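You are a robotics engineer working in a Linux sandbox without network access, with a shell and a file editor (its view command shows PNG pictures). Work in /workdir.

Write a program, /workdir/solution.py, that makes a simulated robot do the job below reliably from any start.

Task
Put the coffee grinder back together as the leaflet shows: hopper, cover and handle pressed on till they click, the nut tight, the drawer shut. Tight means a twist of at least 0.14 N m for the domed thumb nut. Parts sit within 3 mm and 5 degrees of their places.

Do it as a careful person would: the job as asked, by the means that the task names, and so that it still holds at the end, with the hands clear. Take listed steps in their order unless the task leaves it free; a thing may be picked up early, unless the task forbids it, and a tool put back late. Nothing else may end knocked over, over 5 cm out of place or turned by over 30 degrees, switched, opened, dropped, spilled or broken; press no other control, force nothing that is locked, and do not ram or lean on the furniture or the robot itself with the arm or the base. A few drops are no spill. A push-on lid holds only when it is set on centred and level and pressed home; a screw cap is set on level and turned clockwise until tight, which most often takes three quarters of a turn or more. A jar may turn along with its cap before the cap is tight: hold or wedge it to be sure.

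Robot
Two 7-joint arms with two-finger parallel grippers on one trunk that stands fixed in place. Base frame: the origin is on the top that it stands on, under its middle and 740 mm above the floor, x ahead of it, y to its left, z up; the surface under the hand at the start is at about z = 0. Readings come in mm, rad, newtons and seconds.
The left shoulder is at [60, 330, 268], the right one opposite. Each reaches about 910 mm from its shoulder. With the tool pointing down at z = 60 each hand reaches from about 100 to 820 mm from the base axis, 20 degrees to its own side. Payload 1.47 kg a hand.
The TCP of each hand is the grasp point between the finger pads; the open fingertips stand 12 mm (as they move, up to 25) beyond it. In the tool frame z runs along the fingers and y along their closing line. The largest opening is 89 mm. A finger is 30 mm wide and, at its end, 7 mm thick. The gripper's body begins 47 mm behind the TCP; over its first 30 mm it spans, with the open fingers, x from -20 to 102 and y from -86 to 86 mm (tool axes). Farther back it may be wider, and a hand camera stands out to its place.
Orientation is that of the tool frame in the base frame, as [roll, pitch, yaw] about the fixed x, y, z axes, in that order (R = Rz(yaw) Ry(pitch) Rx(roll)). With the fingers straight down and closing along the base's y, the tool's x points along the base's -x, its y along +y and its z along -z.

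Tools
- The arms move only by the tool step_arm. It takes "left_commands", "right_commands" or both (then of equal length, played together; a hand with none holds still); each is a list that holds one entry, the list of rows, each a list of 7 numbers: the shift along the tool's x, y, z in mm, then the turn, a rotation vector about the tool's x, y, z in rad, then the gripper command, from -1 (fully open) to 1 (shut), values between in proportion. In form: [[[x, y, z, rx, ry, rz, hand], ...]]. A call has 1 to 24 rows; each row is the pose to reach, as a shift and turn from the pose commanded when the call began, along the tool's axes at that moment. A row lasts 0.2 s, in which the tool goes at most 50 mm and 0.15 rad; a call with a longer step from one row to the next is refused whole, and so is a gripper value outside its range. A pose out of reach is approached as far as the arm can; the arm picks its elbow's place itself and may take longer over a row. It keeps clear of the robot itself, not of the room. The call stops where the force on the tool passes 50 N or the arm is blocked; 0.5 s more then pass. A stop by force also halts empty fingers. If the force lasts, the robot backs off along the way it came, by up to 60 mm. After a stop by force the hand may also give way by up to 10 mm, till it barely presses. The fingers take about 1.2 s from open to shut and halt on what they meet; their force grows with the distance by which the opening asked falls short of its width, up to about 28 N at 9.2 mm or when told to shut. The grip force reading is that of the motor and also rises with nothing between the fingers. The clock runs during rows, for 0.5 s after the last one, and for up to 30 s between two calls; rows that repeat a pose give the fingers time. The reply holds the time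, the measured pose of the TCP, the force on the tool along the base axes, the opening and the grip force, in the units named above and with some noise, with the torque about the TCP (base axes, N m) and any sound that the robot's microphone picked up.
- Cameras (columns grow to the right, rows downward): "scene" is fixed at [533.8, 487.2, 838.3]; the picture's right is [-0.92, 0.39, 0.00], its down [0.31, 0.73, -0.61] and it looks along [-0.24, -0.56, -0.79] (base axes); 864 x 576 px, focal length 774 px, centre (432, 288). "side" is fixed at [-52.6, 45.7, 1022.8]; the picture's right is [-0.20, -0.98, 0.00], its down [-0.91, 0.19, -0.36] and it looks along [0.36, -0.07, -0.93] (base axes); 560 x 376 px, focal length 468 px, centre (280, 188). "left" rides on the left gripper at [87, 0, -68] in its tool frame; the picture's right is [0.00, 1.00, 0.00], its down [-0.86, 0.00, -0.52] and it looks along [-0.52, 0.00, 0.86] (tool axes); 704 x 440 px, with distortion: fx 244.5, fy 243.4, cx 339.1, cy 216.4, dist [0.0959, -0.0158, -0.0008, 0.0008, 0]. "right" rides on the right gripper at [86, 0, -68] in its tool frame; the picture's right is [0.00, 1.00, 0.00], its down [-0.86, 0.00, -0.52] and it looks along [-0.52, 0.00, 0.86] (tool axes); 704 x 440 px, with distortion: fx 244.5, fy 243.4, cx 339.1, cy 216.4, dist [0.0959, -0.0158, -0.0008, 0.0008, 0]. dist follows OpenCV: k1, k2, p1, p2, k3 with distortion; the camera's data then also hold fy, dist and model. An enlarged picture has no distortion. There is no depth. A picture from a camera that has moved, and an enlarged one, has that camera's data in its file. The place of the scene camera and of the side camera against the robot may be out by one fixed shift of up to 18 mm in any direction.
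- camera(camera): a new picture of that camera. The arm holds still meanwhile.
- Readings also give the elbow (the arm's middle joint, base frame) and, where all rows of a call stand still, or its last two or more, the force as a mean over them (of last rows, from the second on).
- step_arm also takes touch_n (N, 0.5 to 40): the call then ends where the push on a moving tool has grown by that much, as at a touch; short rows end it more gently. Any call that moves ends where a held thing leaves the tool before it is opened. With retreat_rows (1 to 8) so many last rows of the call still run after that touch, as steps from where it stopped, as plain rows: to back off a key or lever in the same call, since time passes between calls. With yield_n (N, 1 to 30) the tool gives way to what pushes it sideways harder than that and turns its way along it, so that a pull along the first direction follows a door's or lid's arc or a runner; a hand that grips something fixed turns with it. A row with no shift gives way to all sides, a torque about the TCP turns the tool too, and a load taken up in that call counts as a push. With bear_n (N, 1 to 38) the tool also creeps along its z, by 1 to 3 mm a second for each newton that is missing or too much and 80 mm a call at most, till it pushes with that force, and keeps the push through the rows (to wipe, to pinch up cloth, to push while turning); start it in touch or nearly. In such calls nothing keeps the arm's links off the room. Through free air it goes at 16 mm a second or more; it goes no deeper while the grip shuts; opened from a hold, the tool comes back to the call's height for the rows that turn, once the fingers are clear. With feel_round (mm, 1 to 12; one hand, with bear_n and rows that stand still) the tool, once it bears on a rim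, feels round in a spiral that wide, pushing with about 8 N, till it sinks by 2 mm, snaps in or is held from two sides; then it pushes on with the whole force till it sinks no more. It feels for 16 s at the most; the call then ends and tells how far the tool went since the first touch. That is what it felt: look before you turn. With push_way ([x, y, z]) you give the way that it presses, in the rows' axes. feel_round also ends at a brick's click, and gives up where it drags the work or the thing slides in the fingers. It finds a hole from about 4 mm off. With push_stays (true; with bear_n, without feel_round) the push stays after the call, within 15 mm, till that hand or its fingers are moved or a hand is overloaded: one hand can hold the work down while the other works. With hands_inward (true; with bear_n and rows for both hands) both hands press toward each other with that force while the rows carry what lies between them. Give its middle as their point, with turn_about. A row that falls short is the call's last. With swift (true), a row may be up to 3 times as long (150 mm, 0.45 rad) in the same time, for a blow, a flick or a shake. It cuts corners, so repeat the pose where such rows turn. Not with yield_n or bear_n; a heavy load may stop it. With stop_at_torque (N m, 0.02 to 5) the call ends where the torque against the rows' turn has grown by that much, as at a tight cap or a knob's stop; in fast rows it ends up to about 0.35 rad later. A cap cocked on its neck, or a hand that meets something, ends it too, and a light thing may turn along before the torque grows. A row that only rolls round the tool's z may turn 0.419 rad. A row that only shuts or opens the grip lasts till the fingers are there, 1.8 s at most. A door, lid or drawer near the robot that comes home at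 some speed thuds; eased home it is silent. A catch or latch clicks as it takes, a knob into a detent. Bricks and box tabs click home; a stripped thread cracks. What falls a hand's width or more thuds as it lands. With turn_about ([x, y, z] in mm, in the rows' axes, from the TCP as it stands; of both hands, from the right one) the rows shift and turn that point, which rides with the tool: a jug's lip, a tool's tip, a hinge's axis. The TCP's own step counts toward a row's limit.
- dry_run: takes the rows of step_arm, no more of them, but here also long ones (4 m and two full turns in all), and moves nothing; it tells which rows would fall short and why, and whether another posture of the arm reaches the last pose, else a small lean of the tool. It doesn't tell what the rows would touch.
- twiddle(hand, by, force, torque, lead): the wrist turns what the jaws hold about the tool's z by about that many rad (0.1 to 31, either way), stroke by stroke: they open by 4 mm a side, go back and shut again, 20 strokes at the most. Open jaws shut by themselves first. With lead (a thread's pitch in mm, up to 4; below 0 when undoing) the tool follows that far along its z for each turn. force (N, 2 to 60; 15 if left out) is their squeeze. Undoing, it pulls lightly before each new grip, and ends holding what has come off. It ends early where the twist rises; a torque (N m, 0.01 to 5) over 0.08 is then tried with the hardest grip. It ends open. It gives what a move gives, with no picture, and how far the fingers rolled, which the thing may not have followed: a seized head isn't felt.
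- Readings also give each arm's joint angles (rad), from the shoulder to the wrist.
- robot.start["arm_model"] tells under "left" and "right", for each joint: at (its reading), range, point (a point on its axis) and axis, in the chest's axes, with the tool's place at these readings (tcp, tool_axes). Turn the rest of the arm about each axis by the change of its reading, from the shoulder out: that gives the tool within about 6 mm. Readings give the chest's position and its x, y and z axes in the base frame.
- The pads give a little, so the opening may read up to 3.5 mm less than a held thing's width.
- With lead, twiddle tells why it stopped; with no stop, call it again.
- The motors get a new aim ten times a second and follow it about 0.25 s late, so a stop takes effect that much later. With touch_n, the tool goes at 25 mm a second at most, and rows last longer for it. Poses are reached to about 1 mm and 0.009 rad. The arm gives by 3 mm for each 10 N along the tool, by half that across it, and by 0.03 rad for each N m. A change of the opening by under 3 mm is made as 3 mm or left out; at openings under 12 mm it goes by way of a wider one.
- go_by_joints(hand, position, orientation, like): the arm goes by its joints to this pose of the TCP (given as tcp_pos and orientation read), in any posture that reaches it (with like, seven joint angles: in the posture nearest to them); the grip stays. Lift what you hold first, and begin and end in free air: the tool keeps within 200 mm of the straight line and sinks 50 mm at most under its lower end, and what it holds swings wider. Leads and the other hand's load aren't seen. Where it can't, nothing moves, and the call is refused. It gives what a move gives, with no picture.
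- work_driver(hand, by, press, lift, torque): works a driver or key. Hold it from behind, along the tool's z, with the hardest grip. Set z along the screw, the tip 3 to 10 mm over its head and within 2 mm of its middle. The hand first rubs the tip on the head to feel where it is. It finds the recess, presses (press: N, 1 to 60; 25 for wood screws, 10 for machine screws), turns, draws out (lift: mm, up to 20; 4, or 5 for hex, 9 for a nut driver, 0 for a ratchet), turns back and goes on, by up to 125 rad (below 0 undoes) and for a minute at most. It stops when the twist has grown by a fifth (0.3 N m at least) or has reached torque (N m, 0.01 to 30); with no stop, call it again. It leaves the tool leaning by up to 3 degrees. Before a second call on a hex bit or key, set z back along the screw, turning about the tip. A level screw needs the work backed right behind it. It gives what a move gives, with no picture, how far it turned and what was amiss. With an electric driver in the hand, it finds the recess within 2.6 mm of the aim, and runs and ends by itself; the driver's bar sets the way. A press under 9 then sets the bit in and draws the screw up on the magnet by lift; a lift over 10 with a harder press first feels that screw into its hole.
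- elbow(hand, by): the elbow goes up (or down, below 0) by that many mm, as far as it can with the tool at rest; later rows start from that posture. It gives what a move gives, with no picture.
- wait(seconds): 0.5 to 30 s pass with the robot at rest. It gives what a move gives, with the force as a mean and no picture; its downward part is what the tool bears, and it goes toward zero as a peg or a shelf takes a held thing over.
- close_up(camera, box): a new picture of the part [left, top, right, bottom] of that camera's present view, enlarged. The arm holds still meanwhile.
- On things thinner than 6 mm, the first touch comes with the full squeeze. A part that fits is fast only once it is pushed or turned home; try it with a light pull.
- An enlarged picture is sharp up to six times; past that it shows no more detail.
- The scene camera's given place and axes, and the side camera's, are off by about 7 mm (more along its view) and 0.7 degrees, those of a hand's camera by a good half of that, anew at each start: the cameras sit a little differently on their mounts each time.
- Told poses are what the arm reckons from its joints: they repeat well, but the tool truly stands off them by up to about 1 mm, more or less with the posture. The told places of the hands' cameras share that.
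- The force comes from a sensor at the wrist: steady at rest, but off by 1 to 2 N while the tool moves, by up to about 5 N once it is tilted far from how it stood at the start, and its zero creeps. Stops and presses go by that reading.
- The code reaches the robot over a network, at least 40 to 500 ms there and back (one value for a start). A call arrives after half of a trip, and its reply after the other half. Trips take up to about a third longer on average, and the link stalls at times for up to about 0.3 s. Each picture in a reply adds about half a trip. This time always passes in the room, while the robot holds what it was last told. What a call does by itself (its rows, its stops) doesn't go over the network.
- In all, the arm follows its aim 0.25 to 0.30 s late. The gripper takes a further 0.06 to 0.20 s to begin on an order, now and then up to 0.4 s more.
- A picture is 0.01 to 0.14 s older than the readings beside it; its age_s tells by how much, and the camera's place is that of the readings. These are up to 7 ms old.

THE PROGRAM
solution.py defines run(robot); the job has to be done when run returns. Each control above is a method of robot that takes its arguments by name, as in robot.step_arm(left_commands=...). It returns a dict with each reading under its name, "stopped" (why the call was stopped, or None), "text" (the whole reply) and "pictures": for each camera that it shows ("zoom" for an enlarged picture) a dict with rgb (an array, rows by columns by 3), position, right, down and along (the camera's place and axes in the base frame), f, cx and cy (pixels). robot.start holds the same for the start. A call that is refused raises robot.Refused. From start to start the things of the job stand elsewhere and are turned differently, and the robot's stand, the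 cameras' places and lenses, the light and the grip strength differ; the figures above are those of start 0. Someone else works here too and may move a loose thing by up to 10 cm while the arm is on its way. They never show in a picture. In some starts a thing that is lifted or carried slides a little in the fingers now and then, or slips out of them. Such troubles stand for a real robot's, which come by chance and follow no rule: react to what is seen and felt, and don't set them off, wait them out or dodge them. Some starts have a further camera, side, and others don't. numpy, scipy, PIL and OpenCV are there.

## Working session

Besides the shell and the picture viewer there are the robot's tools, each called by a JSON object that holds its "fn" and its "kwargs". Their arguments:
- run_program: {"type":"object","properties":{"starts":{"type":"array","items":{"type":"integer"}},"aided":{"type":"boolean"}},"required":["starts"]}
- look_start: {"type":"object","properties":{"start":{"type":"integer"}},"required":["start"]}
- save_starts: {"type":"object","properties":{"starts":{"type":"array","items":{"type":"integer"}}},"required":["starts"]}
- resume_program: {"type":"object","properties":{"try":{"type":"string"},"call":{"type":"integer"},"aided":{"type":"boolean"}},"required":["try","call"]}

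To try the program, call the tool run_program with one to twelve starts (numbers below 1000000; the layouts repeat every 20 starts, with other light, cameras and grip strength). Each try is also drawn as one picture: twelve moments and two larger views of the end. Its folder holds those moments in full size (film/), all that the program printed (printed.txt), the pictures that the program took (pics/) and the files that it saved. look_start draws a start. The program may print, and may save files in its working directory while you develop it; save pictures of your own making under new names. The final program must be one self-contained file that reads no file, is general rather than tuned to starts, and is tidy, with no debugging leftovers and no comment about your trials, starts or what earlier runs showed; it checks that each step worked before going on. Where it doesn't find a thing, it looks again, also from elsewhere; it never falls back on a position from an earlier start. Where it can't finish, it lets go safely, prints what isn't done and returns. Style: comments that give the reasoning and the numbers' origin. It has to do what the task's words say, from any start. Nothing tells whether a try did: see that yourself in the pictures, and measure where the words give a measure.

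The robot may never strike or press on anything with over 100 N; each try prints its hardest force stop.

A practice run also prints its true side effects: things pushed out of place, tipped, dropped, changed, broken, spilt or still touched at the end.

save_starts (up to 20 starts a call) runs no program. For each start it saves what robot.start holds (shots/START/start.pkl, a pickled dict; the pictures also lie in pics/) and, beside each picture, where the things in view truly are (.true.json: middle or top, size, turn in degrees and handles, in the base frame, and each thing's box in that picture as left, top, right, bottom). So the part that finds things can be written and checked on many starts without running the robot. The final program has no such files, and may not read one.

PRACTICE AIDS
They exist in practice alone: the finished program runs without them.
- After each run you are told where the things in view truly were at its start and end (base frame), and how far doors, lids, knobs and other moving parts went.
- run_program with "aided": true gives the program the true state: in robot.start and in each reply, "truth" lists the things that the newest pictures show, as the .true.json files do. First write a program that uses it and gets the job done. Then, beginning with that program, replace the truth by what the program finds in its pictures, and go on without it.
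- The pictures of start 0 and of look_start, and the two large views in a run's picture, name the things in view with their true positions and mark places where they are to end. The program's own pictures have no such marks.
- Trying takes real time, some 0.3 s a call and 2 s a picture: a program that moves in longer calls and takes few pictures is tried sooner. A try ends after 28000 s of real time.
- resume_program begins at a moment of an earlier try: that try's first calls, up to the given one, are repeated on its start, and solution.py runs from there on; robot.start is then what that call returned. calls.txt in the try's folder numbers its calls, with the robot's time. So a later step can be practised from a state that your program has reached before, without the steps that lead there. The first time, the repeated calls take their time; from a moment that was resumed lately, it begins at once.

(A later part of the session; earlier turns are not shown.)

{"fn": "run_program", "kwargs": {"starts": [116,118,119,120,121,122,123,124]}}

```text
start 116: the program ran to its end; ended at 1711 s after 974 calls; force stops 0; side effects: none; picture: runs/067_start116/film.png
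truly, at the start (base frame, mm): grounds drawer middle [226.0, -227.0, 29.0], turned 98.0 degrees; burr ring middle [203.0, -74.0, 22.0], turned 66.0 degrees; burr spindle middle [475.0, -230.0, 86.0], turned -90.0 degrees; knurled collar middle [475.0, -300.0, 20.0], turned -90.0 degrees; fibre washer middle [415.0, -300.0, 20.0], turned -90.0 degrees; grinder crank middle [373.0, -260.0, 30.0], turned -90.0 degrees; bean hopper middle [473.0, 113.0, 32.0], turned -157.0 degrees; hopper cover middle [229.0, 173.0, 20.0], turned 135.0 degrees; domed thumb nut middle [403.0, -366.0, 10.0], turned 34.0 degrees; crank handle middle [310.0, -104.0, 27.0], turned 100.0 degrees; grinder housing middle [420.0, -105.0, 58.0], turned -90.0 degrees; coffee grinder leaflet middle [630.0, -270.0, 133.0], turned -90.0 degrees; coffee grinder work board middle [365.0, -105.0, 21.0], turned -90.0 degrees
truly, at the end (base frame, mm): grounds drawer middle [404.0, -106.0, 39.0], turned -90.0 degrees; burr ring middle [421.0, -107.0, 99.0], turned -10.0 degrees; burr spindle middle [421.0, -106.0, 139.0], turned -106.0 degrees; knurled collar middle [421.0, -106.0, 182.0], turned -76.0 degrees; fibre washer middle [421.0, -106.0, 189.0], turned -19.0 degrees; grinder crank middle [420.0, -144.0, 202.0], turned -91.0 degrees; bean hopper middle [421.0, -106.0, 127.0], turned -68.0 degrees; hopper cover middle [421.0, -106.0, 160.0], turned 151.0 degrees; domed thumb nut middle [421.0, -107.0, 214.0], turned -176.0 degrees; crank handle middle [419.0, -183.0, 215.0], turned 144.0 degrees; grinder housing middle [421.0, -106.0, 58.0], turned -90.0 degrees; coffee grinder work board middle [365.0, -105.0, 21.0], turned -90.0 degrees
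Done: finding the grinder
Done: drawer
Done: burr ring
Done: spindle
Done: hopper
Done: cover
Done: collar
Done: washer
Done: crank
Done: nut
Done: handle
Done: last check

start 118: the program ran to its end; ended at 2086 s after 952 calls; force stops 0; side effects: none; picture: runs/067_start118/film.png
truly, at the start (base frame, mm): grounds drawer middle [243.0, -253.0, 29.0], turned 52.0 degrees; burr ring middle [293.0, 32.0, 26.0], turned -114.0 degrees; burr spindle middle [475.0, -180.0, 86.0], turned -90.0 degrees; knurled collar middle [475.0, -250.0, 20.0], turned -90.0 degrees; fibre washer middle [415.0, -250.0, 20.0], turned -90.0 degrees; grinder crank middle [394.0, -311.0, 18.0], turned -39.0 degrees; bean hopper middle [415.0, 96.0, 32.0], turned -179.0 degrees; hopper cover middle [274.0, -83.0, 29.0], turned -138.0 degrees; domed thumb nut middle [475.0, -329.0, 10.0], turned -103.0 degrees; crank handle middle [414.0, 195.0, 17.0], turned -42.0 degrees; grinder housing middle [420.0, -55.0, 58.0], turned -90.0 degrees; coffee grinder leaflet middle [637.0, -109.0, 133.0], turned -91.0 degrees; coffee grinder work board middle [365.0, -55.0, 21.0], turned -90.0 degrees
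truly, at the end (base frame, mm): grounds drawer middle [404.0, -54.0, 39.0], turned -90.0 degrees; burr ring middle [422.0, -54.0, 99.0], turned -98.0 degrees; burr spindle middle [422.0, -54.0, 139.0], turned -105.0 degrees; knurled collar middle [421.0, -54.0, 182.0], turned -42.0 degrees; fibre washer middle [422.0, -54.0, 189.0], turned -44.0 degrees; grinder crank middle [422.0, -92.0, 202.0], turned -90.0 degrees; bean hopper middle [421.0, -54.0, 127.0], turned -164.0 degrees; hopper cover middle [421.0, -54.0, 160.0], turned -152.0 degrees; domed thumb nut middle [422.0, -55.0, 214.0], turned 32.0 degrees; crank handle middle [422.0, -131.0, 215.0], turned -76.0 degrees; grinder housing middle [421.0, -54.0, 58.0], turned -90.0 degrees; coffee grinder work board middle [365.0, -55.0, 21.0], turned -90.0 degrees
Done: finding the grinder
Done: drawer
Done: burr ring
Done: spindle
Done: hopper
Done: cover
Done: collar
Done: washer
Done: crank
Done: nut
Done: handle
Done: last check

start 119: the program ran to its end; ended at 1831 s after 972 calls; force stops 0; side effects: none; picture: runs/067_start119/film.png
truly, at the start (base frame, mm): grounds drawer middle [292.0, -242.0, 29.0], turned -124.0 degrees; burr ring middle [305.0, 77.0, 26.0], turned -173.0 degrees; burr spindle middle [475.0, -180.0, 86.0], turned -90.0 degrees; knurled collar middle [475.0, -250.0, 20.0], turned -90.0 degrees; fibre washer middle [415.0, -250.0, 20.0], turned -90.0 degrees; grinder crank middle [406.0, -278.0, 22.0], turned 112.0 degrees; bean hopper middle [506.0, 120.0, 32.0], turned -45.0 degrees; hopper cover middle [346.0, 194.0, 26.0], turned -96.0 degrees; domed thumb nut middle [474.0, -332.0, 10.0], turned 34.0 degrees; crank handle middle [235.0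, -77.0, 27.0], turned 142.0 degrees; grinder housing middle [420.0, -55.0, 58.0], turned -90.0 degrees; coffee grinder work board middle [365.0, -55.0, 21.0], turned -90.0 degrees; coffee grinder leaflet middle [630.0, -220.0, 133.0], turned -90.0 degrees
truly, at the end (base frame, mm): grounds drawer middle [404.0, -55.0, 39.0], turned -90.0 degrees; burr ring middle [421.0, -55.0, 99.0], turned 157.0 degrees; burr spindle middle [422.0, -55.0, 139.0], turned -105.0 degrees; knurled collar middle [421.0, -55.0, 182.0], turned -45.0 degrees; fibre washer middle [421.0, -55.0, 189.0], turned 17.0 degrees; grinder crank middle [422.0, -92.0, 203.0], turned -90.0 degrees; bean hopper middle [421.0, -55.0, 127.0], turned -88.0 degrees; hopper cover middle [421.0, -55.0, 160.0], turned -49.0 degrees; domed thumb nut middle [422.0, -55.0, 214.0], turned 169.0 degrees; crank handle middle [422.0, -131.0, 216.0], turned 140.0 degrees; grinder housing middle [421.0, -55.0, 58.0], turned -90.0 degrees; coffee grinder work board middle [365.0, -55.0, 21.0], turned -90.0 degrees
Done: finding the grinder
Done: drawer
Done: burr ring
Done: spindle
Done: hopper
Done: cover
Done: collar
Trying again: it slipped out of the fingers
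Done: washer
Done: crank
Done: nut
Done: handle
Done: last check

start 120: the program ran to its end; ended at 1725 s after 933 calls; force stops 0; side effects: none; picture: runs/067_start120/film.png
truly, at the start (base frame, mm): grounds drawer middle [342.0, -329.0, 19.0], turned 88.0 degrees; burr ring middle [486.0, 87.0, 26.0], turned -170.0 degrees; burr spindle middle [475.0, -180.0, 86.0], turned -90.0 degrees; knurled collar middle [475.0, -250.0, 20.0], turned -90.0 degrees; fibre washer middle [415.0, -250.0, 20.0], turned -90.0 degrees; grinder crank middle [430.0, -324.0, 18.0], turned -95.0 degrees; bean hopper middle [217.0, -45.0, 32.0], turned 67.0 degrees; hopper cover middle [318.0, 223.0, 20.0], turned -85.0 degrees; domed thumb nut middle [402.0, -197.0, 20.0], turned -85.0 degrees; crank handle middle [507.0, 165.0, 27.0], turned -77.0 degrees; grinder housing middle [420.0, -55.0, 58.0], turned -90.0 degrees; coffee grinder work board middle [365.0, -55.0, 21.0], turned -90.0 degrees; coffee grinder leaflet middle [636.0, -199.0, 133.0], turned -89.0 degrees
truly, at the end (base frame, mm): grounds drawer middle [404.0, -54.0, 39.0], turned -90.0 degrees; burr ring middle [421.0, -55.0, 99.0], turned -170.0 degrees; burr spindle middle [421.0, -55.0, 139.0], turned -105.0 degrees; knurled collar middle [421.0, -55.0, 182.0], turned -47.0 degrees; fibre washer middle [421.0, -55.0, 189.0], turned -92.0 degrees; grinder crank middle [420.0, -92.0, 202.0], turned -90.0 degrees; bean hopper middle [421.0, -55.0, 127.0], turned 96.0 degrees; hopper cover middle [421.0, -55.0, 160.0], turned -130.0 degrees; domed thumb nut middle [420.0, -55.0, 214.0], turned 82.0 degrees; crank handle middle [420.0, -131.0, 215.0], turned -76.0 degrees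; grinder housing middle [421.0, -55.0, 58.0], turned -90.0 degrees; coffee grinder work board middle [365.0, -55.0, 21.0], turned -90.0 degrees
Done: finding the grinder
Done: drawer
Done: burr ring
Done: spindle
Done: hopper
Done: cover
Done: collar
Done: washer
Done: crank
Trying again: the nut is no longer where it was
Done: nut
Done: handle
Done: last check

start 121: the program ran to its end; ended at 1663 s after 929 calls; force stops 0; side effects: none; picture: runs/067_start121/film.png
truly, at the start (base frame, mm): grounds drawer middle [208.0, -316.0, 29.0], turned 177.0 degrees; burr ring middle [230.0, 183.0, 16.0], turned -176.0 degrees; burr spindle middle [425.0, -230.0, 86.0], turned -90.0 degrees; knurled collar middle [425.0, -300.0, 20.0], turned -90.0 degrees; fibre washer middle [365.0, -300.0, 20.0], turned -90.0 degrees; grinder crank middle [350.0, -332.0, 24.0], turned 124.0 degrees; bean hopper middle [202.0, -128.0, 32.0], turned -155.0 degrees; hopper cover middle [293.0, 65.0, 29.0], turned -90.0 degrees; domed thumb nut middle [432.0, -389.0, 10.0], turned 73.0 degrees; crank handle middle [175.0, 7.0, 27.0], turned 109.0 degrees; grinder housing middle [370.0, -105.0, 58.0], turned -90.0 degrees; coffee grinder work board middle [315.0, -105.0, 21.0], turned -90.0 degrees; coffee grinder leaflet middle [588.0, -262.0, 133.0], turned -91.0 degrees; blue hand towel middle [158.0, -537.0, 585.0], its own corners [[285.0, -536.0, 433.0], [48.0, -529.0, 444.0], [23.0, -540.0, 456.0], [293.0, -547.0, 461.0]], 6% lying open
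truly, at the end (base frame, mm): grounds drawer middle [354.0, -105.0, 39.0], turned -90.0 degrees; burr ring middle [371.0, -105.0, 99.0], turned -176.0 degrees; burr spindle middle [371.0, -105.0, 139.0], turned -105.0 degrees; knurled collar middle [371.0, -105.0, 182.0], turned -74.0 degrees; fibre washer middle [372.0, -105.0, 189.0], turned -3.0 degrees; grinder crank middle [371.0, -143.0, 202.0], turned -90.0 degrees; bean hopper middle [371.0, -105.0, 127.0], turned -68.0 degrees; hopper cover middle [371.0, -105.0, 160.0], turned -105.0 degrees; domed thumb nut middle [371.0, -106.0, 214.0], turned 77.0 degrees; crank handle middle [371.0, -182.0, 215.0], turned 93.0 degrees; grinder housing middle [371.0, -105.0, 58.0], turned -90.0 degrees; coffee grinder work board middle [315.0, -105.0, 21.0], turned -90.0 degrees; blue hand towel middle [158.0, -537.0, 585.0], its own corners [[285.0, -536.0, 433.0], [48.0, -529.0, 444.0], [23.0, -540.0, 456.0], [293.0, -547.0, 461.0]], 6% lying open
Done: finding the grinder
Done: drawer
Done: burr ring
Done: spindle
Done: hopper
Done: cover
Done: collar
Done: washer
Done: crank
Done: nut
Done: handle
Done: last check

start 122: the program ran to its end; ended at 1777 s after 1025 calls; force stops 0; side effects: none; picture: runs/067_start122/film.png
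truly, at the start (base frame, mm): grounds drawer middle [233.0, -240.0, 29.0], turned -43.0 degrees; burr ring middle [261.0, -55.0, 26.0], turned -142.0 degrees; burr spindle middle [475.0, -180.0, 86.0], turned -90.0 degrees; knurled collar middle [475.0, -250.0, 20.0], turned -90.0 degrees; fibre washer middle [415.0, -250.0, 20.0], turned -90.0 degrees; grinder crank middle [435.0, -307.0, 9.0], turned -5.0 degrees; bean hopper middle [522.0, 196.0, 27.0], turned 158.0 degrees; hopper cover middle [343.0, 115.0, 29.0], turned -90.0 degrees; domed thumb nut middle [420.0, -180.0, 20.0], turned -90.0 degrees; crank handle middle [262.0, 36.0, 27.0], turned 101.0 degrees; grinder housing middle [420.0, -55.0, 58.0], turned -90.0 degrees; blue hand towel middle [208.0, -487.0, 585.0], its own corners [[335.0, -486.0, 433.0], [98.0, -484.0, 444.0], [73.0, -489.0, 456.0], [343.0, -496.0, 461.0]], 6% lying open; coffee grinder work board middle [365.0, -55.0, 21.0], turned -90.0 degrees; coffee grinder leaflet middle [633.0, -193.0, 133.0], turned -90.0 degrees
truly, at the end (base frame, mm): grounds drawer middle [404.0, -54.0, 39.0], turned -90.0 degrees; burr ring middle [421.0, -55.0, 99.0], turned -126.0 degrees; burr spindle middle [1.0, 112.0, 9.0], turned -120.0 degrees; knurled collar middle [475.0, -250.0, 20.0], turned -90.0 degrees; fibre washer middle [415.0, -250.0, 20.0], turned -90.0 degrees; grinder crank middle [435.0, -307.0, 9.0], turned -5.0 degrees; bean hopper middle [522.0, 196.0, 27.0], turned 158.0 degrees; hopper cover middle [343.0, 115.0, 29.0], turned -90.0 degrees; domed thumb nut middle [420.0, -180.0, 20.0], turned -90.0 degrees; crank handle middle [262.0, 36.0, 27.0], turned 101.0 degrees; blue hand towel middle [208.0, -487.0, 585.0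], its own corners [[335.0, -486.0, 433.0], [98.0, -479.0, 444.0], [73.0, -489.0, 456.0], [343.0, -496.0, 461.0]], 6% lying open
Done: finding the grinder
Done: drawer
Done: burr ring
Trying again: the spindle does not go in
While making safe: there is no way to move the spindle to a free place
While making safe: there is no way to move the spindle to a free place
Trying again: it slipped out of the fingers
Trying again: the spindle can't be found
Trying again: the spindle can't be found
Trying again: the spindle can't be found
Trying again: the spindle can't be found
Not done: spindle, hopper, cover, collar, washer, crank, nut, handle, last check

start 123: the program ran to its end; ended at 1615 s after 899 calls; force stops 0; side effects: none; picture: runs/067_start123/film.png
truly, at the start (base frame, mm): grounds drawer middle [241.0, -196.0, 29.0], turned -175.0 degrees; burr ring middle [326.0, 165.0, 26.0], turned 12.0 degrees; burr spindle middle [475.0, -180.0, 86.0], turned -90.0 degrees; knurled collar middle [475.0, -250.0, 20.0], turned -90.0 degrees; fibre washer middle [415.0, -250.0, 20.0], turned -90.0 degrees; grinder crank middle [393.0, -208.0, 27.0], turned -38.0 degrees; bean hopper middle [233.0, 74.0, 32.0], turned 90.0 degrees; hopper cover middle [276.0, -43.0, 29.0], turned -88.0 degrees; domed thumb nut middle [426.0, -339.0, 10.0], turned 94.0 degrees; crank handle middle [360.0, 230.0, 17.0], turned -49.0 degrees; grinder housing middle [420.0, -55.0, 58.0], turned -90.0 degrees; coffee grinder work board middle [365.0, -55.0, 21.0], turned -90.0 degrees
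truly, at the end (base frame, mm): grounds drawer middle [404.0, -56.0, 39.0], turned -90.0 degrees; burr ring middle [421.0, -56.0, 99.0], turned -3.0 degrees; burr spindle middle [421.0, -56.0, 139.0], turned -104.0 degrees; knurled collar middle [421.0, -56.0, 182.0], turned -58.0 degrees; fibre washer middle [420.0, -56.0, 189.0], turned -56.0 degrees; grinder crank middle [421.0, -94.0, 202.0], turned -89.0 degrees; bean hopper middle [421.0, -56.0, 127.0], turned 76.0 degrees; hopper cover middle [421.0, -56.0, 160.0], turned -75.0 degrees; domed thumb nut middle [420.0, -57.0, 214.0], turned -124.0 degrees; crank handle middle [422.0, -133.0, 215.0], turned -131.0 degrees; grinder housing middle [421.0, -56.0, 58.0], turned -90.0 degrees; coffee grinder work board middle [365.0, -55.0, 21.0], turned -90.0 degrees
Done: finding the grinder
Trying again: it slipped out of the fingers
Done: drawer
Done: burr ring
Done: spindle
Done: hopper
Done: cover
Done: collar
Done: washer
Done: crank
Done: nut
Done: handle
Done: last check

start 124: the program ran to its end; ended at 2003 s after 1000 calls; force stops 0; side effects: none; picture: runs/067_start124/film.png
truly, at the start (base frame, mm): grounds drawer middle [231.0, -147.0, 29.0], turned -122.0 degrees; burr ring middle [248.0, 41.0, 26.0], turned -17.0 degrees; burr spindle middle [475.0, -280.0, 86.0], turned -90.0 degrees; knurled collar middle [475.0, -350.0, 20.0], turned -90.0 degrees; fibre washer middle [415.0, -350.0, 20.0], turned -90.0 degrees; grinder crank middle [453.0, -439.0, 12.0], turned -170.0 degrees; bean hopper middle [518.0, 97.0, 27.0], turned 125.0 degrees; hopper cover middle [343.0, 15.0, 29.0], turned -90.0 degrees; domed thumb nut middle [378.0, -244.0, 20.0], turned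 -83.0 degrees; crank handle middle [413.0, 92.0, 17.0], turned 12.0 degrees; coffee grinder leaflet middle [630.0, -320.0, 133.0], turned -90.0 degrees; grinder housing middle [420.0, -155.0, 58.0], turned -90.0 degrees; orange hand towel middle [552.0, -590.0, 573.0], its own corners [[700.0, -585.0, 422.0], [405.0, -574.0, 417.0], [407.0, -591.0, 439.0], [699.0, -595.0, 434.0]], 5% lying open; blue hand towel middle [208.0, -587.0, 585.0], its own corners [[335.0, -586.0, 433.0], [98.0, -579.0, 444.0], [73.0, -590.0, 456.0], [343.0, -597.0, 461.0]], 6% lying open; coffee grinder work board middle [365.0, -155.0, 21.0], turned -90.0 degrees
truly, at the end (base frame, mm): grounds drawer middle [404.0, -156.0, 39.0], turned -90.0 degrees; burr spindle middle [421.0, -155.0, 139.0], turned -105.0 degrees; knurled collar middle [421.0, -155.0, 182.0], turned -123.0 degrees; fibre washer middle [421.0, -156.0, 189.0], turned -89.0 degrees; grinder crank middle [421.0, -193.0, 202.0], turned -90.0 degrees; bean hopper middle [421.0, -155.0, 127.0], turned -1.0 degrees; hopper cover middle [421.0, -155.0, 160.0], turned -135.0 degrees; domed thumb nut middle [421.0, -156.0, 214.0], turned -159.0 degrees; crank handle middle [421.0, -232.0, 215.0], turned -18.0 degrees; orange hand towel middle [552.0, -590.0, 573.0], its own corners [[700.0, -585.0, 422.0], [405.0, -574.0, 417.0], [407.0, -591.0, 439.0], [699.0, -595.0, 434.0]], 5% lying open; grinder housing middle [421.0, -155.0, 58.0], turned -90.0 degrees; coffee grinder work board middle [365.0, -155.0, 21.0], turned -90.0 degrees; blue hand towel middle [208.0, -587.0, 585.0], its own corners [[335.0, -586.0, 433.0], [98.0, -579.0, 444.0], [73.0, -590.0, 456.0], [343.0, -597.0, 461.0]], 6% lying open
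Done: finding the grinder
Done: drawer
Done: burr ring
Done: spindle
Trying again: it slipped out of the fingers
Done: hopper
Trying again: the cover is no longer where it was
Done: cover
Done: collar
Done: washer
Done: crank
Done: nut
Done: handle
Done: last check
```

```bash
cd /workdir; md5sum solution.py dev/final_v2.py; wc -l solution.py; python3 dev/lint.py; ls runs | tail -8; ls runs/067_start122 runs/067_start122/film; cat runs/067_start122/printed.txt
```

```text
f15e5c37f6e27098a7b23bbd6ab794d3  solution.py
f15e5c37f6e27098a7b23bbd6ab794d3  dev/final_v2.py
2335 solution.py
unused def run
undefined set()
067_start116
067_start118
067_start119
067_start120
067_start121
067_start122
067_start123
067_start124
runs/067_start122:
calls.txt
film
film.png
pics
printed.txt
solution.py

runs/067_start122/film:
00_0s.png
01_42s.png
02_97s.png
03_180s.png
04_288s.png
05_398s.png
06_639s.png
07_880s.png
08_1086s.png
09_1274s.png
10_1568s.png
11_1777s.png
Done: finding the grinder
Done: drawer
Done: burr ring
Trying again: the spindle does not go in
While making safe: there is no way to move the spindle to a free place
While making safe: there is no way to move the spindle to a free place
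Trying again: it slipped out of the fingers
Trying again: the spindle can't be found
Trying again: the spindle can't be found
Trying again: the spindle can't be found
Trying again: the spindle can't be found
Not done: spindle, hopper, cover, collar, washer, crank, nut, handle, last check
```

View /workdir/runs/067_start122/film.png

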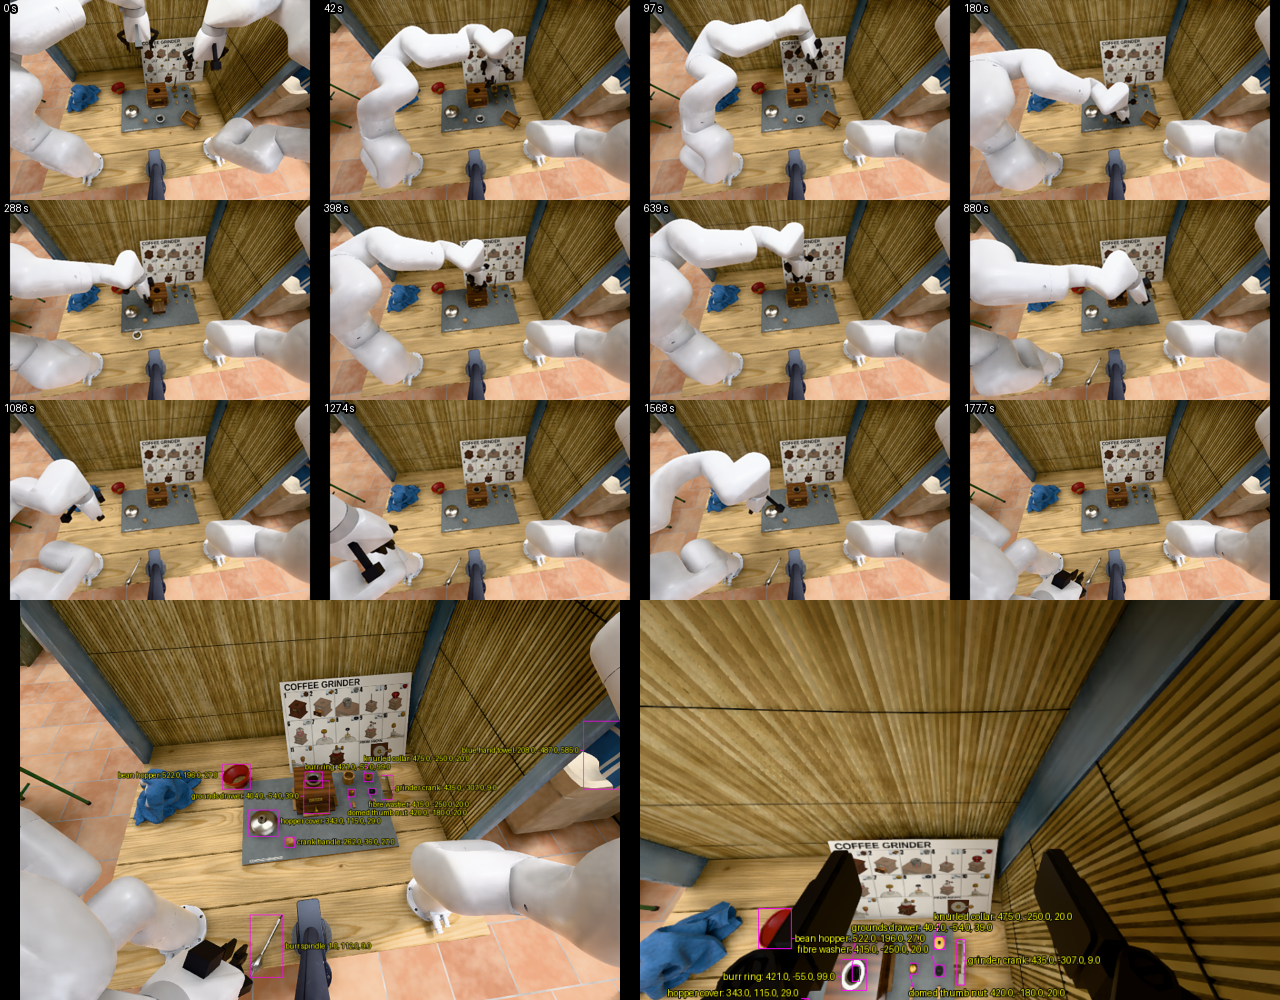

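```bash
cd /workdir; wc -l dev/p*.py dev/p0_doc.txt; cat dev/p7_job.py
```

```text
   242 dev/p1_geometry.py
    70 dev/p2_parts.py
   226 dev/p3_vision.py
   533 dev/p4_motion.py
   126 dev/p4b_search.py
   118 dev/p5_parts.py
   459 dev/p6_handling.py
   545 dev/p7_job.py
    16 dev/p0_doc.txt
  2335 total


# ============================================================================
# The job, in the leaflet's order
# ============================================================================

# High up on the spindle the hand may lie level. So a small part that lies on its side needs no new grip.
LEVEL = 1.65
ORDER = "drawer", "ring", "spindle", "hopper", "cover", "collar", "washer", "crank", "nut", "handle"


class Job(Handling):
    # The space that the drawer and the fingers round it pass through, from the housing.
    RUNWAY = Shape([Box((-195, -64), (-66, 66), (0, 50))], step=6)

    def __init__(self, robot):
        super().__init__(robot)
        self.holding_crank = False
        self.handle_clicked = False
        self.knocks = 0
        self.brought_out = set()

    def in_place(self, name):
        """Hopper, cover and nut stand a little proud till they are pressed or turned home, and the
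        loose crank sags. The handle goes round with the crank, so only its radius counts."""
        off = inv(self.home(name)) @ self.pose(name)
        aside = norm(off[:2, 3])
        if name == "handle":
            aside = abs(norm((self.pose(name)[:3, 3] - self.on_axis(0))[:2]) - CRANK_PIN) - 1.5
        proud = {"hopper": 1.5, "cover": 1.5, "nut": 5.5, "handle": 6}.get(name, 0)
        return (aside < 3.5 and -2 < off[2, 3] < 2 + proud
                and tilt_of(off) < (0.14 if PARTS[name].shape.radius < SMALL or name == "crank" else 0.06))

    # ---- Getting ready

    def find_housing(self):
        for centre in np.array([(380, -70), (380, 110), (300, -190)]):
            views = self.hand.look_round(np.r_[centre, 50], 220, 430, 3, steep=0.76)
            survey = Survey(views, centre - 200, centre + 200)
            stances = [(turn(yaw * Z)[:3, :3], np.full(len(survey.xy), BOARD_TOP)) for yaw in (-0.1, 0, 0.1)]
            for _, T in survey.candidates(HOUSING, stances, [], 2):
                freedom = freedom_of([5 * X, 5 * Y, 0.5 * Z], [0.03 * Z], mount=(4.5, 0.012))
                match = fit(HOUSING, T, views, freedom, 14, finest=7)
                self.hand.mount.true = self.hand.mount.told
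                if match.support > 0.8 * SURE:
                    self.set_bench(match.pose)
                    self.expect_spindle()
                    return
        raise Trouble("the housing can't be found")

    def set_bench(self, T):
        T[2, 3] = BOARD_TOP
        self.room.bench = shift(T[:3, 3])
        self.things.update(housing=(HOUSING, T), fixtures=(FIXTURES, self.room.bench))

    def expect_spindle(self):
        """It is taken to stand in its holder, so that the arm keeps clear of it, till it is looked at."""
        self.note("spindle", self.room.bench @ shift(*HOLDER, 0) @ CRANK_WAY)
        self.seated.add("spindle")

    def calibrate(self):
        """Views of the housing from all sides show its pose and how the camera sits on its mount."""
        T = self.pose("housing")
        views = self.hand.look_round(apply(T, HOUSING.middle), 90, 240, 6, steep=0.5)
        for reach in (14, 6, 3):
            k = reach / 14
            freedom = freedom_of([3 * k * X, 3 * k * Y, 0.15 * Z], [0.02 * k * Z], (4 * k + 0.5, 0.01 * k + 0.002))
            match = fit(HOUSING, T, views, freedom, reach, self.room.others("housing", "fixtures"))
            T = match.pose
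        if match.support < SURE:
            self.hand.mount.true = self.hand.mount.told
            raise Trouble("the housing is not seen clearly")
        return T

    def get_ready(self):
        """The right hand first rises out of the view, unless it is beyond the side wall anyway."""
        if np.all(self.helper.T[:2, 3] > (150, -480)) and self.helper.T[2, 3] < 500:
            self.helper.line(shift(280, -280, 560) @ DOWN, 40)
        self.find_housing()
        self.helper.park()
        self.set_bench(self.calibrate())
        self.expect_spindle()
        self.take_stock()

    def see_housing(self):
        """It has 1.5 mm of play between its battens, and the board may slide. What is built in goes along."""
        T = self.pose("housing")
        views = self.hand.look_round(apply(T, 70 * Z), 85, 220, 3, steep=0.5)
        match = fit(HOUSING, T, views, freedom_of([3 * X, 3 * Y, 0.4 * Z], [0.015 * Z]), 9, self.room.others("housing"))
        if match.support > SURE:
            self.set_bench(match.pose)
            for name in self.seated & set(self.things):
                self.note(name, match.pose @ inv(T) @ self.pose(name))

    def see_spindle(self):
        """It leans about its foot till the cover holds it, and its square may have turned. Once the
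        crank is on, neither matters, and the nut may hide its tip."""
        self.see_housing()
        others = self.room.others("spindle")
        start = self.pose("housing") @ shift(0, 0, 53) @ turn(yaw_of(self.pose("spindle")) * Z)
        views = self.hand.look_round(apply(start, 130 * Z), 35, 170, 3, steep=0.5)
        leans = np.array([np.r_[np.cross(w, SPINDLE.middle), w, np.zeros(6)] for w in (X, Y)]).T
        rest = freedom_of([0.3 * X, 0.3 * Y, 0.7 * Z], [0.15 * Z])
        lean, reach = (0.007, 4) if "cover" in self.seated else (0.035, 12)
        T = fit(SPINDLE, start, views, np.hstack([lean * leans, rest]), reach, others).pose
        best = max((fit(SPINDLE, T @ turn(yaw * Z), views, np.hstack([0.005 * leans, rest]), 2, others)
                    for yaw in np.arange(-3, 3) * math.pi / 12), key=lambda match: match.support)
        if best.support > 0.75 * SURE:
            self.note("spindle", best.pose)
        elif "crank" not in self.seated:
            raise Trouble("the spindle is not seen")

    # ---- Parts that are hard to get at

    def bring_out(self):
        """The arm has to reach over the grinder for what lies on its right. A part that the growing
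        grinder would bar is moved to a free place while there still is room. That is tried only once."""
        for name in ORDER[ORDER.index("collar"):]:
            if name in self.things and name not in self.seated | self.brought_out and self.barred(name):
                self.brought_out.add(name)
                self.locate(name)
                if self.barred(name):
                    self.move_aside(name)

    def barred(self, name):
        """Whether the parts that go on before it would leave one grip at most, and now there are more good ones."""
        now = dict(self.things)
        self.things.update({other: (PARTS[other].shape, self.home(other)) for other in ORDER[:ORDER.index(name)]})
        then = len(self.grips(name, self.pose(name)))
        self.things.clear()
        self.things.update(now)
        return then < 2 and then < sum(not grip.makeshift for grip in self.grips(name, self.pose(name)))

    def move_aside(self, name, goal_for=None):
        """The right hand brings over what the left one can't get at."""
        try:
            super().move_aside(name, goal_for)
        except NoRoom:
            if self.held:
                raise
            self.work_with("right")
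            self.calibrate()
            self.locate(name)
            super().move_aside(name)
            self.work_with("left")
            self.locate(name)

    def work_with(self, side):
        if self.hand.side != side:
            self.hand, self.helper = self.helper, self.hand
            self.helper.park()

    # ---- The drawer

    def fit_drawer(self):
        self.keep_free = [(self.RUNWAY, self.room.bench)]
        self.locate("drawer")
        if not self.drawer_entered():
            self.clear_runway()
            self.enter_drawer()
            self.locate("drawer")
            if not self.drawer_entered():
                raise Trouble("the drawer is not in its opening")
        self.shut_drawer()
        self.keep_free = []

    def drawer_entered(self):
        off = inv(self.home("drawer")) @ self.pose("drawer")
        return off[0, 3] > -80 and norm(off[1:3, 3]) < 8 and norm(rotvec(off)) < 0.15

    def clear_runway(self):
        def in_the_way(name):
            points = apply(inv(self.room.bench) @ self.pose(name), PARTS[name].shape.cloud)
            return self.RUNWAY.distance(points[points[:, 2] > 5]).min(initial=1) < 0

        for name in sorted(PARTS, key=lambda name: -PARTS[name].shape.cloud[:, 2].max()):
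            if name != "drawer" and name in self.things and in_the_way(name):
                self.locate(name)
                if in_the_way(name):
                    self.move_aside(name)

    def enter_drawer(self):
        """The opening has only about 1 mm of play in height, so the drawer's far end first feels for
        the sill that juts out 10 mm under it. The fingers leave room to push it 37 mm in."""
        hand, obstacles = self.hand, self.hand.obstacles("drawer")
        start, end = (self.home("drawer") @ shift(x, 0, -1) for x in (-97.5, -56))

        def goal_for(grip):
            strain = sum(self.strain_along(T @ grip.pose, grip, (0, HOVER), obstacles) for T in (start, end))
            return end if grip.lean < 0.65 and strain < math.inf else None

        self.fetch("drawer", goal_for)
        hand.travel(shift(-10, 0, 25) @ start @ inv(hand.load[1]))
        self.check_load()
        tool = start @ inv(hand.load[1])
        hand.settle(shift(-10, 0, 8) @ tool, 5)
        zero = hand.resting_force()
        if hand.line(shift(8 * Z) @ tool, 2, touch=3):
            raise Trouble("something stands before the housing")
        hand.line(shift(-6 * Z) @ tool, 0.7, touch=1.5)
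        # The arm gives by 0.3 mm a newton, and the drawer's far end by as much again.
        lift = 0.6 * max((hand.resting_force() - zero)[2], 0) + 0.3 + (hand.T - tool)[2, 3]
        if abs(lift) > 4.5:
            raise Trouble("the drawer does not find its sill")
        self.feed(shift(lift * Z) @ start, shift(-3, 0, lift) @ end, zero, 0.8, seat=6, touch=4)
        self.release(seated=True)

    def shut_drawer(self):
        """The fingers' corners push on the front panel, on both sides of its knob."""
        hand, housing = self.hand, self.pose("housing")

        def tool(x):
            return housing @ shift(x - 58, 0, 28) @ DOWN @ turn(-0.25 * Y) @ shift(15, 0, -tip_z(30))

        out = (inv(self.home("drawer")) @ self.pose("drawer"))[0, 3]
        self.go_over(tool(out - 10), 30)
        if hand.line(tool(out - 10), 5, touch=6):
            raise Trouble("the fingers met something before the drawer")
        for force in (5, 9):
            hand.line(tool(-7), 4, touch=force)
            hand.line(tool(5), 1.2, touch=force)
            if (inv(tool(0)) @ hand.T)[0, 3] < 1:
                break
        hand.line(shift(-14 * X) @ hand.T, 7)
        self.note("drawer", self.home("drawer"))
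        self.rise()
        self.see_housing()
        self.locate("drawer")
        if not self.drawer_entered() or (inv(self.home("drawer")) @ self.pose("drawer"))[0, 3] < -2.3:
            raise Trouble("the drawer is not shut")

    # ---- The parts that go in from above

    def lower_in(self, name, top, seat, play, short, most_lean=0.65, yaws=YAWS, yaw_cost=0.0):
        """Sets a part in. It begins just over the point top, and its underside ends at the pose seat, or
        up to short mm above it: half the way to the lowest ledge on which it could catch."""
        hand, obstacles = self.hand, self.hand.obstacles(name)
        rise = top[2] - seat[2, 3]

        def goal_for(grip):
            if grip.lean < most_lean:
                costs = [yaw_cost * abs(yaw) + self.strain_along(seat @ turn(yaw * Z) @ grip.pose, grip,
                                                                 (0, rise + 22, rise / 2), obstacles) for yaw in yaws]
                if min(costs) < math.inf:
                    return seat @ turn(yaws[np.argmin(costs)] * Z)
            return None

        end = self.fetch(name, goal_for)
        start = shift(top + 4 * Z - end[:3, 3]) @ end
        hand.travel(shift(18 * Z) @ start @ inv(hand.load[1]))
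        self.check_load()
        self.feed(start, end, hand.resting_force(), play, short)
        return end

    def confirm(self, name):
        self.release(seated=True)
        self.locate(name)
        if not self.in_place(name):
            raise Trouble(f"the {name} does not sit in its place")

    def still_loose(self, name):
        self.locate(name)
        if self.in_place(name):
            self.seated.add(name)
        return not self.in_place(name)

    def on_axis(self, height):
        return apply(self.pose("housing"), height * Z)

    def on_spindle(self, height):
        """The level pose on the leaning spindle at this height over the housing's foot."""
        T = self.pose("spindle")
        return shift(*apply(T, (height - 53) * Z)[:2], self.on_axis(height)[2]) @ turn(yaw_of(T) * Z)

    def spindle_tip(self):
        return self.on_spindle(53 + SPINDLE_TIP)[:3, 3]

    def fit_ring(self):
        if self.still_loose("ring"):
            self.lower_in("ring", self.on_axis(95), self.home("ring"), 1.5, 6)
            self.confirm("ring")

    def fit_spindle(self):
        """It keeps the turn that it has in its holder, which suits the crank's direction."""
        self.bring_out()
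        if self.still_loose("spindle"):
            self.lower_in("spindle", self.on_axis(105), self.home("spindle"), 1.2, 4, 1.05, yaw_cost=3)
            self.confirm("spindle")

    def fit_hopper(self):
        if self.still_loose("hopper"):
            self.room.clicks = 0
            seat = self.home("hopper") @ shift(0, 0, 1.3)
            self.lower_in("hopper", self.on_axis(53 + SPINDLE_TIP), seat, 1.5, 4, 0.85)
            self.confirm("hopper")
        # It clicks only under a centred push, and the spindle stands in its middle: so the hand lies
        # level, with a finger on each side of the rim.
        rim = self.home("hopper") @ shift(0, 0, 44.4)
        self.press("hopper", 82, [rim @ turn(yaw * Z) @ DOWN @ turn((math.pi / 2 - 0.025) * Y)
                                  @ shift(15, 0, 6 - tip_z(82)) for yaw in YAWS], 2.5, clicks=1)

    def fit_cover(self):
        """It is threaded on the spindle wherever that leans, and brings it upright on the way down."""
        if self.still_loose("cover"):
            self.see_spindle()
            self.lower_in("cover", self.spindle_tip(), self.home("cover") @ shift(0, 0, 1.2), 0.9, 2.2)
            self.confirm("cover")
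        self.see_spindle()
        knob = self.on_spindle(131 + 1.2 + 37)
        self.press("cover", 14, [knob @ turn(yaw * Z) @ DOWN @ shift(0, 0, -tip_z(14)) for yaw in YAWS],
                   1.5, clicks=2)

    def thread_on(self, name):
        if self.still_loose(name):
            self.see_spindle()
            self.lower_in(name, self.spindle_tip(), self.on_spindle(PARTS[name].home[2, 3]), 0.9, 2.8, LEVEL)
            self.confirm(name)

    def fit_crank(self):
        """It goes on as the square stands, and is then turned, with the spindle, to its direction."""
        self.bring_out()
        if self.still_loose("crank"):
            self.see_spindle()
            seat = self.on_spindle(PARTS["crank"].home[2, 3])
            off = wrap(4 * yaw_of(inv(seat) @ self.home("crank"))) / 4
            seat = shift(seat[:3, 3]) @ turn((yaw_of(self.home("crank")) - off) * Z)
            self.lower_in("crank", self.spindle_tip(), seat, 0.7, 2.5, yaws=[0])
            tool = shift(0.8 * Z) @ self.hand.T
            self.hand.play([about(seat[:3, 3], share * off * Z) @ tool for share in np.linspace(0, 1, 12)])
            self.confirm("crank")

    def press(self, name, gap, tools, step, clicks):
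        """Pushes straight down from the best of these touching poses till so many fits have clicked. The
        hand gives way sideways, and stays under 38 N: the task puts push fits at up to about 35."""
        if self.room.clicks >= clicks:
            return
        hand, obstacles = self.hand, self.hand.obstacles(name)
        tool = easiest(tools, lambda T: sum(hand.strain(shift(h * Z) @ T, gap, obstacles) for h in (-2, 15, HOVER, 75)))
        self.go_over(tool, gap, 75)
        if hand.line(shift(5 * Z) @ tool, 5, touch=5):
            raise Trouble(f"the fingers met something over the {name}")
        hand.settle(shift(5 * Z) @ tool)
        zero, moved = hand.resting_force(), np.zeros(3)
        hand.line(shift(-8 * Z) @ tool, 1.2, touch=3)
        push = hand.resting_force() - zero
        while self.room.clicks < clicks and push[2] < 37 and moved[2] > -25:
            move = np.r_[np.clip(push[:2] / 4, -0.6, 0.6), -min(step, max(0.6, (38 - push[2]) / 5))]
            hand.line(shift(move) @ hand.T, rest=2)
            moved, push = moved + move, hand.force - zero
        hand.line(shift(4 * Z - moved) @ hand.T, 6)
        self.rise()
        self.locate(name)
        if self.room.clicks < clicks or not self.in_place(name):
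            raise Trouble(f"the {name} has not clicked home")

    # ---- The nut and the handle

    def fit_nut(self):
        if self.still_loose("nut"):
            self.see_spindle()
            self.lower_in("nut", self.spindle_tip(), self.on_spindle(199), 0.8, 3, LEVEL)
            self.confirm("nut")
        self.hold_crank()
        self.tighten()
        self.free_crank()
        self.locate("nut")
        if (inv(self.home("nut")) @ self.pose("nut"))[2, 3] > 2:
            raise Trouble("the nut is not down on the crank")

    def hold_crank(self):
        """The spindle would turn along with the nut, so the right hand straddles the crank's end,
        loosely, so that the nut can draw the crank level. It leans far back to stay under the left
        hand's camera, and a little aside to keep its wrist off the wall."""
        helper, hub = self.helper, self.on_spindle(180.2)[:3, 3]
        self.locate("crank")
        self.hand.travel(shift(hub + (-40, 170, 110)) @ DOWN)
        straddle = shift(75, 0.5, 2) @ turn((math.pi - 0.45) * Z) @ DOWN @ turn(-1.0 * Y) @ shift(0, 0, -tip_z(21))
        yaws = np.linspace(yaw_of(self.pose("crank")), yaw_of(self.home("crank")), 8)
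        tools = [shift(hub) @ turn(yaw * Z) @ straddle for yaw in yaws]
        if helper.gap > 60:
            helper.set_gap(50)
        helper.travel(shift(HOVER * Z) @ tools[0])
        self.holding_crank = True
        if helper.line(tools[0], 4, touch=4):
            raise Trouble("the right hand met the crank")
        helper.settle(tools[0])
        helper.set_gap(21)
        helper.play(tools)
        self.note("crank", shift(hub) @ turn(yaws[-1] * Z))

    def free_crank(self):
        if self.holding_crank:
            self.helper.set_gap(50)
            self.helper.line(shift(HOVER * Z) @ self.helper.T, 12)
            self.holding_crank = False
            self.helper.park()

    def tighten(self):
        """Some six turns of 0.8 mm. The nut is tried at 0.2 N m, well over the 0.14 that are asked.
        The strokes begin with the camera on the side away from the right hand."""
        hand, nut = self.hand, self.on_spindle((inv(self.pose("housing")) @ self.pose("nut"))[2, 3])
        tool = shift(nut[:3, 3] + 2.5 * Z) @ turn(-math.pi / 2 * Z) @ DOWN @ shift(0, 0, -tip_z(21.6))
        tool = next((T for T in (tool @ turn(0.2 * i * Z) for i in range(8)) if hand.chain.solve(T) is not None), tool)
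        self.go_over(tool, 34)
        if hand.line(tool, 4, touch=5):
            raise Trouble("the fingers met the nut")
        twists = []
        while len(twists) < 8 and sum(twist > 0.16 for twist in twists) < 2:
            hand.settle(shift(*tool[:2, 3] - hand.T[:2, 3], 0) @ hand.T)
            why = hand.stopped(self.robot.twiddle(hand="left", by=31, force=15, torque=0.2, lead=0.8)) or ""
            slip = re.search(r"([0-9.]+) N m", why)
            twists.append(0.2 if "torque asked for" in why else float(slip[1]) if slip else 0)
        hand.set_gap(40)
        self.rise()
        if max(twists) < 0.16:
            raise Trouble("the nut does not get tight")

    def fit_handle(self):
        if self.still_loose("handle"):
            self.handle_clicked = False
            self.locate("crank")
            pin = self.pose("crank") @ shift(CRANK_PIN, 0, 7)
            self.lower_in("handle", apply(pin, 17 * Z), shift(pin[:3, 3]), 0.8, 6, LEVEL)
            self.confirm("handle")
        if not self.handle_clicked:
            self.pinch_handle()
        self.aim_crank()

    def pinch_handle(self):
        """A push so far off the axis would lever the hopper off the housing. So the hand lies level,
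        comes in from the side, and pinches the handle and the crank's end together, 42 mm in all."""
        hand, obstacles = self.hand, self.hand.obstacles()
        middle = shift(*self.pose("handle")[:2, 3], self.home("crank")[2, 3] + 21.3)
        tools = [middle @ turn(yaw * Z) @ DOWN @ turn(math.pi / 2 * X) @ shift(0, 0, 13 - tip_z(42))
                 for yaw in np.arange(0.8, 2.2, 0.1)]
        ways = [(T, shift(48 * way) @ T) for T in tools if hand.strain(T, 62, obstacles) < math.inf
                for way in circle(16)]
        tool, beside = easiest(ways, lambda way: sum(hand.strain(between(*way, share), 62, obstacles, 1.5 + 8 * share)
                                                     for share in (0, 0.3, 0.6, 1)))
        hand.set_gap(62)
        hand.travel(beside)
        hand.settle(beside)
        try:
            if hand.line(tool, 5, touch=4):
                raise Trouble("the fingers met the crank")
            hand.settle(tool)
            for gap in (47, 41, 38, 0):
                before = self.room.clicks
                hand.set_gap(gap, give_way=2)
                if self.room.clicks > before:
                    self.handle_clicked = True
                    break
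        finally:
            hand.set_gap(62)
            hand.line(beside, 12)
        self.locate("handle")
        if not self.handle_clicked or not self.in_place("handle"):
            raise Trouble("the handle has not clicked home")

    def aim_crank(self):
        """Tightening drags the crank round by a few degrees. The fingers straddle the handle (29 mm)
        loosely and lead it back to the leaflet's direction. They go on by 0.013 rad, which is their
        1 mm of play, and also by what the last try fell short."""
        hand, further = self.hand, 0
        for done in itertools.count():
            x, y = (inv(self.pose("housing") @ CRANK_WAY) @ self.pose("handle"))[:2, 3]
            if x > 0 and abs(y) < (1 if done < 3 else 2):
                return
            if done == 3:
                raise Trouble("the crank does not stay in its direction")
            if done:
                further = np.clip(further - y / CRANK_PIN, -0.03, 0.03)
            obstacles = hand.obstacles("handle")
            arcs = [[about(self.on_axis(0), angle * Z) @ self.home("handle") @ shift(0, 0, 17)
                     @ turn(yaw * Z) @ DOWN @ turn(lean * Y) @ shift(0, 0, -tip_z(31))
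                     for angle in np.linspace(math.atan2(y, x), further - 0.013 * np.sign(y), 20)]
                    for yaw in np.add.outer((0, math.pi), (0, -0.3, 0.3)).ravel() for lean in (0, -0.3, 0.3)]
            arc = easiest(arcs, lambda arc: sum(hand.strain(shift(h * Z) @ T, 45, obstacles)
                                                for T in (arc[0], arc[-1]) for h in (0, HOVER)))
            self.go_over(arc[0], 45)
            if hand.line(arc[0], 4, touch=4):
                raise Trouble("the fingers met the handle")
            hand.set_gap(31)
            hand.play(arc)
            hand.settle(arc[-1])
            hand.set_gap(45)
            self.note("crank", self.home("crank"))
            self.note("handle", self.home("handle"))
            self.rise()
            self.locate("handle")

    # ---- The whole

    def finish(self):
        """Should the hopper or the cover have popped out since, a push on the cover's dome, with a
        finger on each side of the collar, seats both again."""
        dome = self.home("cover") @ shift(0, 0, 22.6)
        self.press("cover", 44, [dome @ turn(yaw * Z) @ DOWN @ shift(0, 0, -tip_z(44)) for yaw in YAWS], 1.5, clicks=3)
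        self.hand.travel(shift(self.on_axis(380) + (-60, 200, 0)) @ DOWN)

    def attempt(self, step):
        """Tries a step till it works. A step begins by looking, so it goes on from how things are.
        After a knock all loose parts are looked for anew; the third knock ends the job."""
        lost_track = False
        for _ in range(6):
            try:
                if lost_track:
                    self.take_stock()
                if self.dropped:
                    self.locate(self.dropped)
                    self.dropped = None
                step()
                return True
            except Exception as trouble:  # also a refused call, or a fit that breaks down
                print("Trying again:", trouble)
                lost_track = isinstance(trouble, Knock) and self.room.bench is not None
                self.knocks += isinstance(trouble, Knock)
            self.make_safe()
            if self.knocks > 2:
                break
        return False

    def make_safe(self):
        for action in (self.recover, self.recover, lambda: self.work_with("left"), self.free_crank):
            try:
                action()
            except Exception as trouble:
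                print("While making safe:", trouble)

    def steps(self):
        return [("finding the grinder", self.get_ready), ("drawer", self.fit_drawer), ("burr ring", self.fit_ring),
                ("spindle", self.fit_spindle), ("hopper", self.fit_hopper), ("cover", self.fit_cover),
                ("collar", lambda: self.thread_on("collar")), ("washer", lambda: self.thread_on("washer")),
                ("crank", self.fit_crank), ("nut", self.fit_nut), ("handle", self.fit_handle),
                ("last check", self.finish)]


def run(robot):
    job = Job(robot)
    steps = job.steps()
    for i, (name, step) in enumerate(steps):
        if not job.attempt(step):
            print("Not done:", ", ".join(name for name, _ in steps[i:]))
            return
        print("Done:", name)
```

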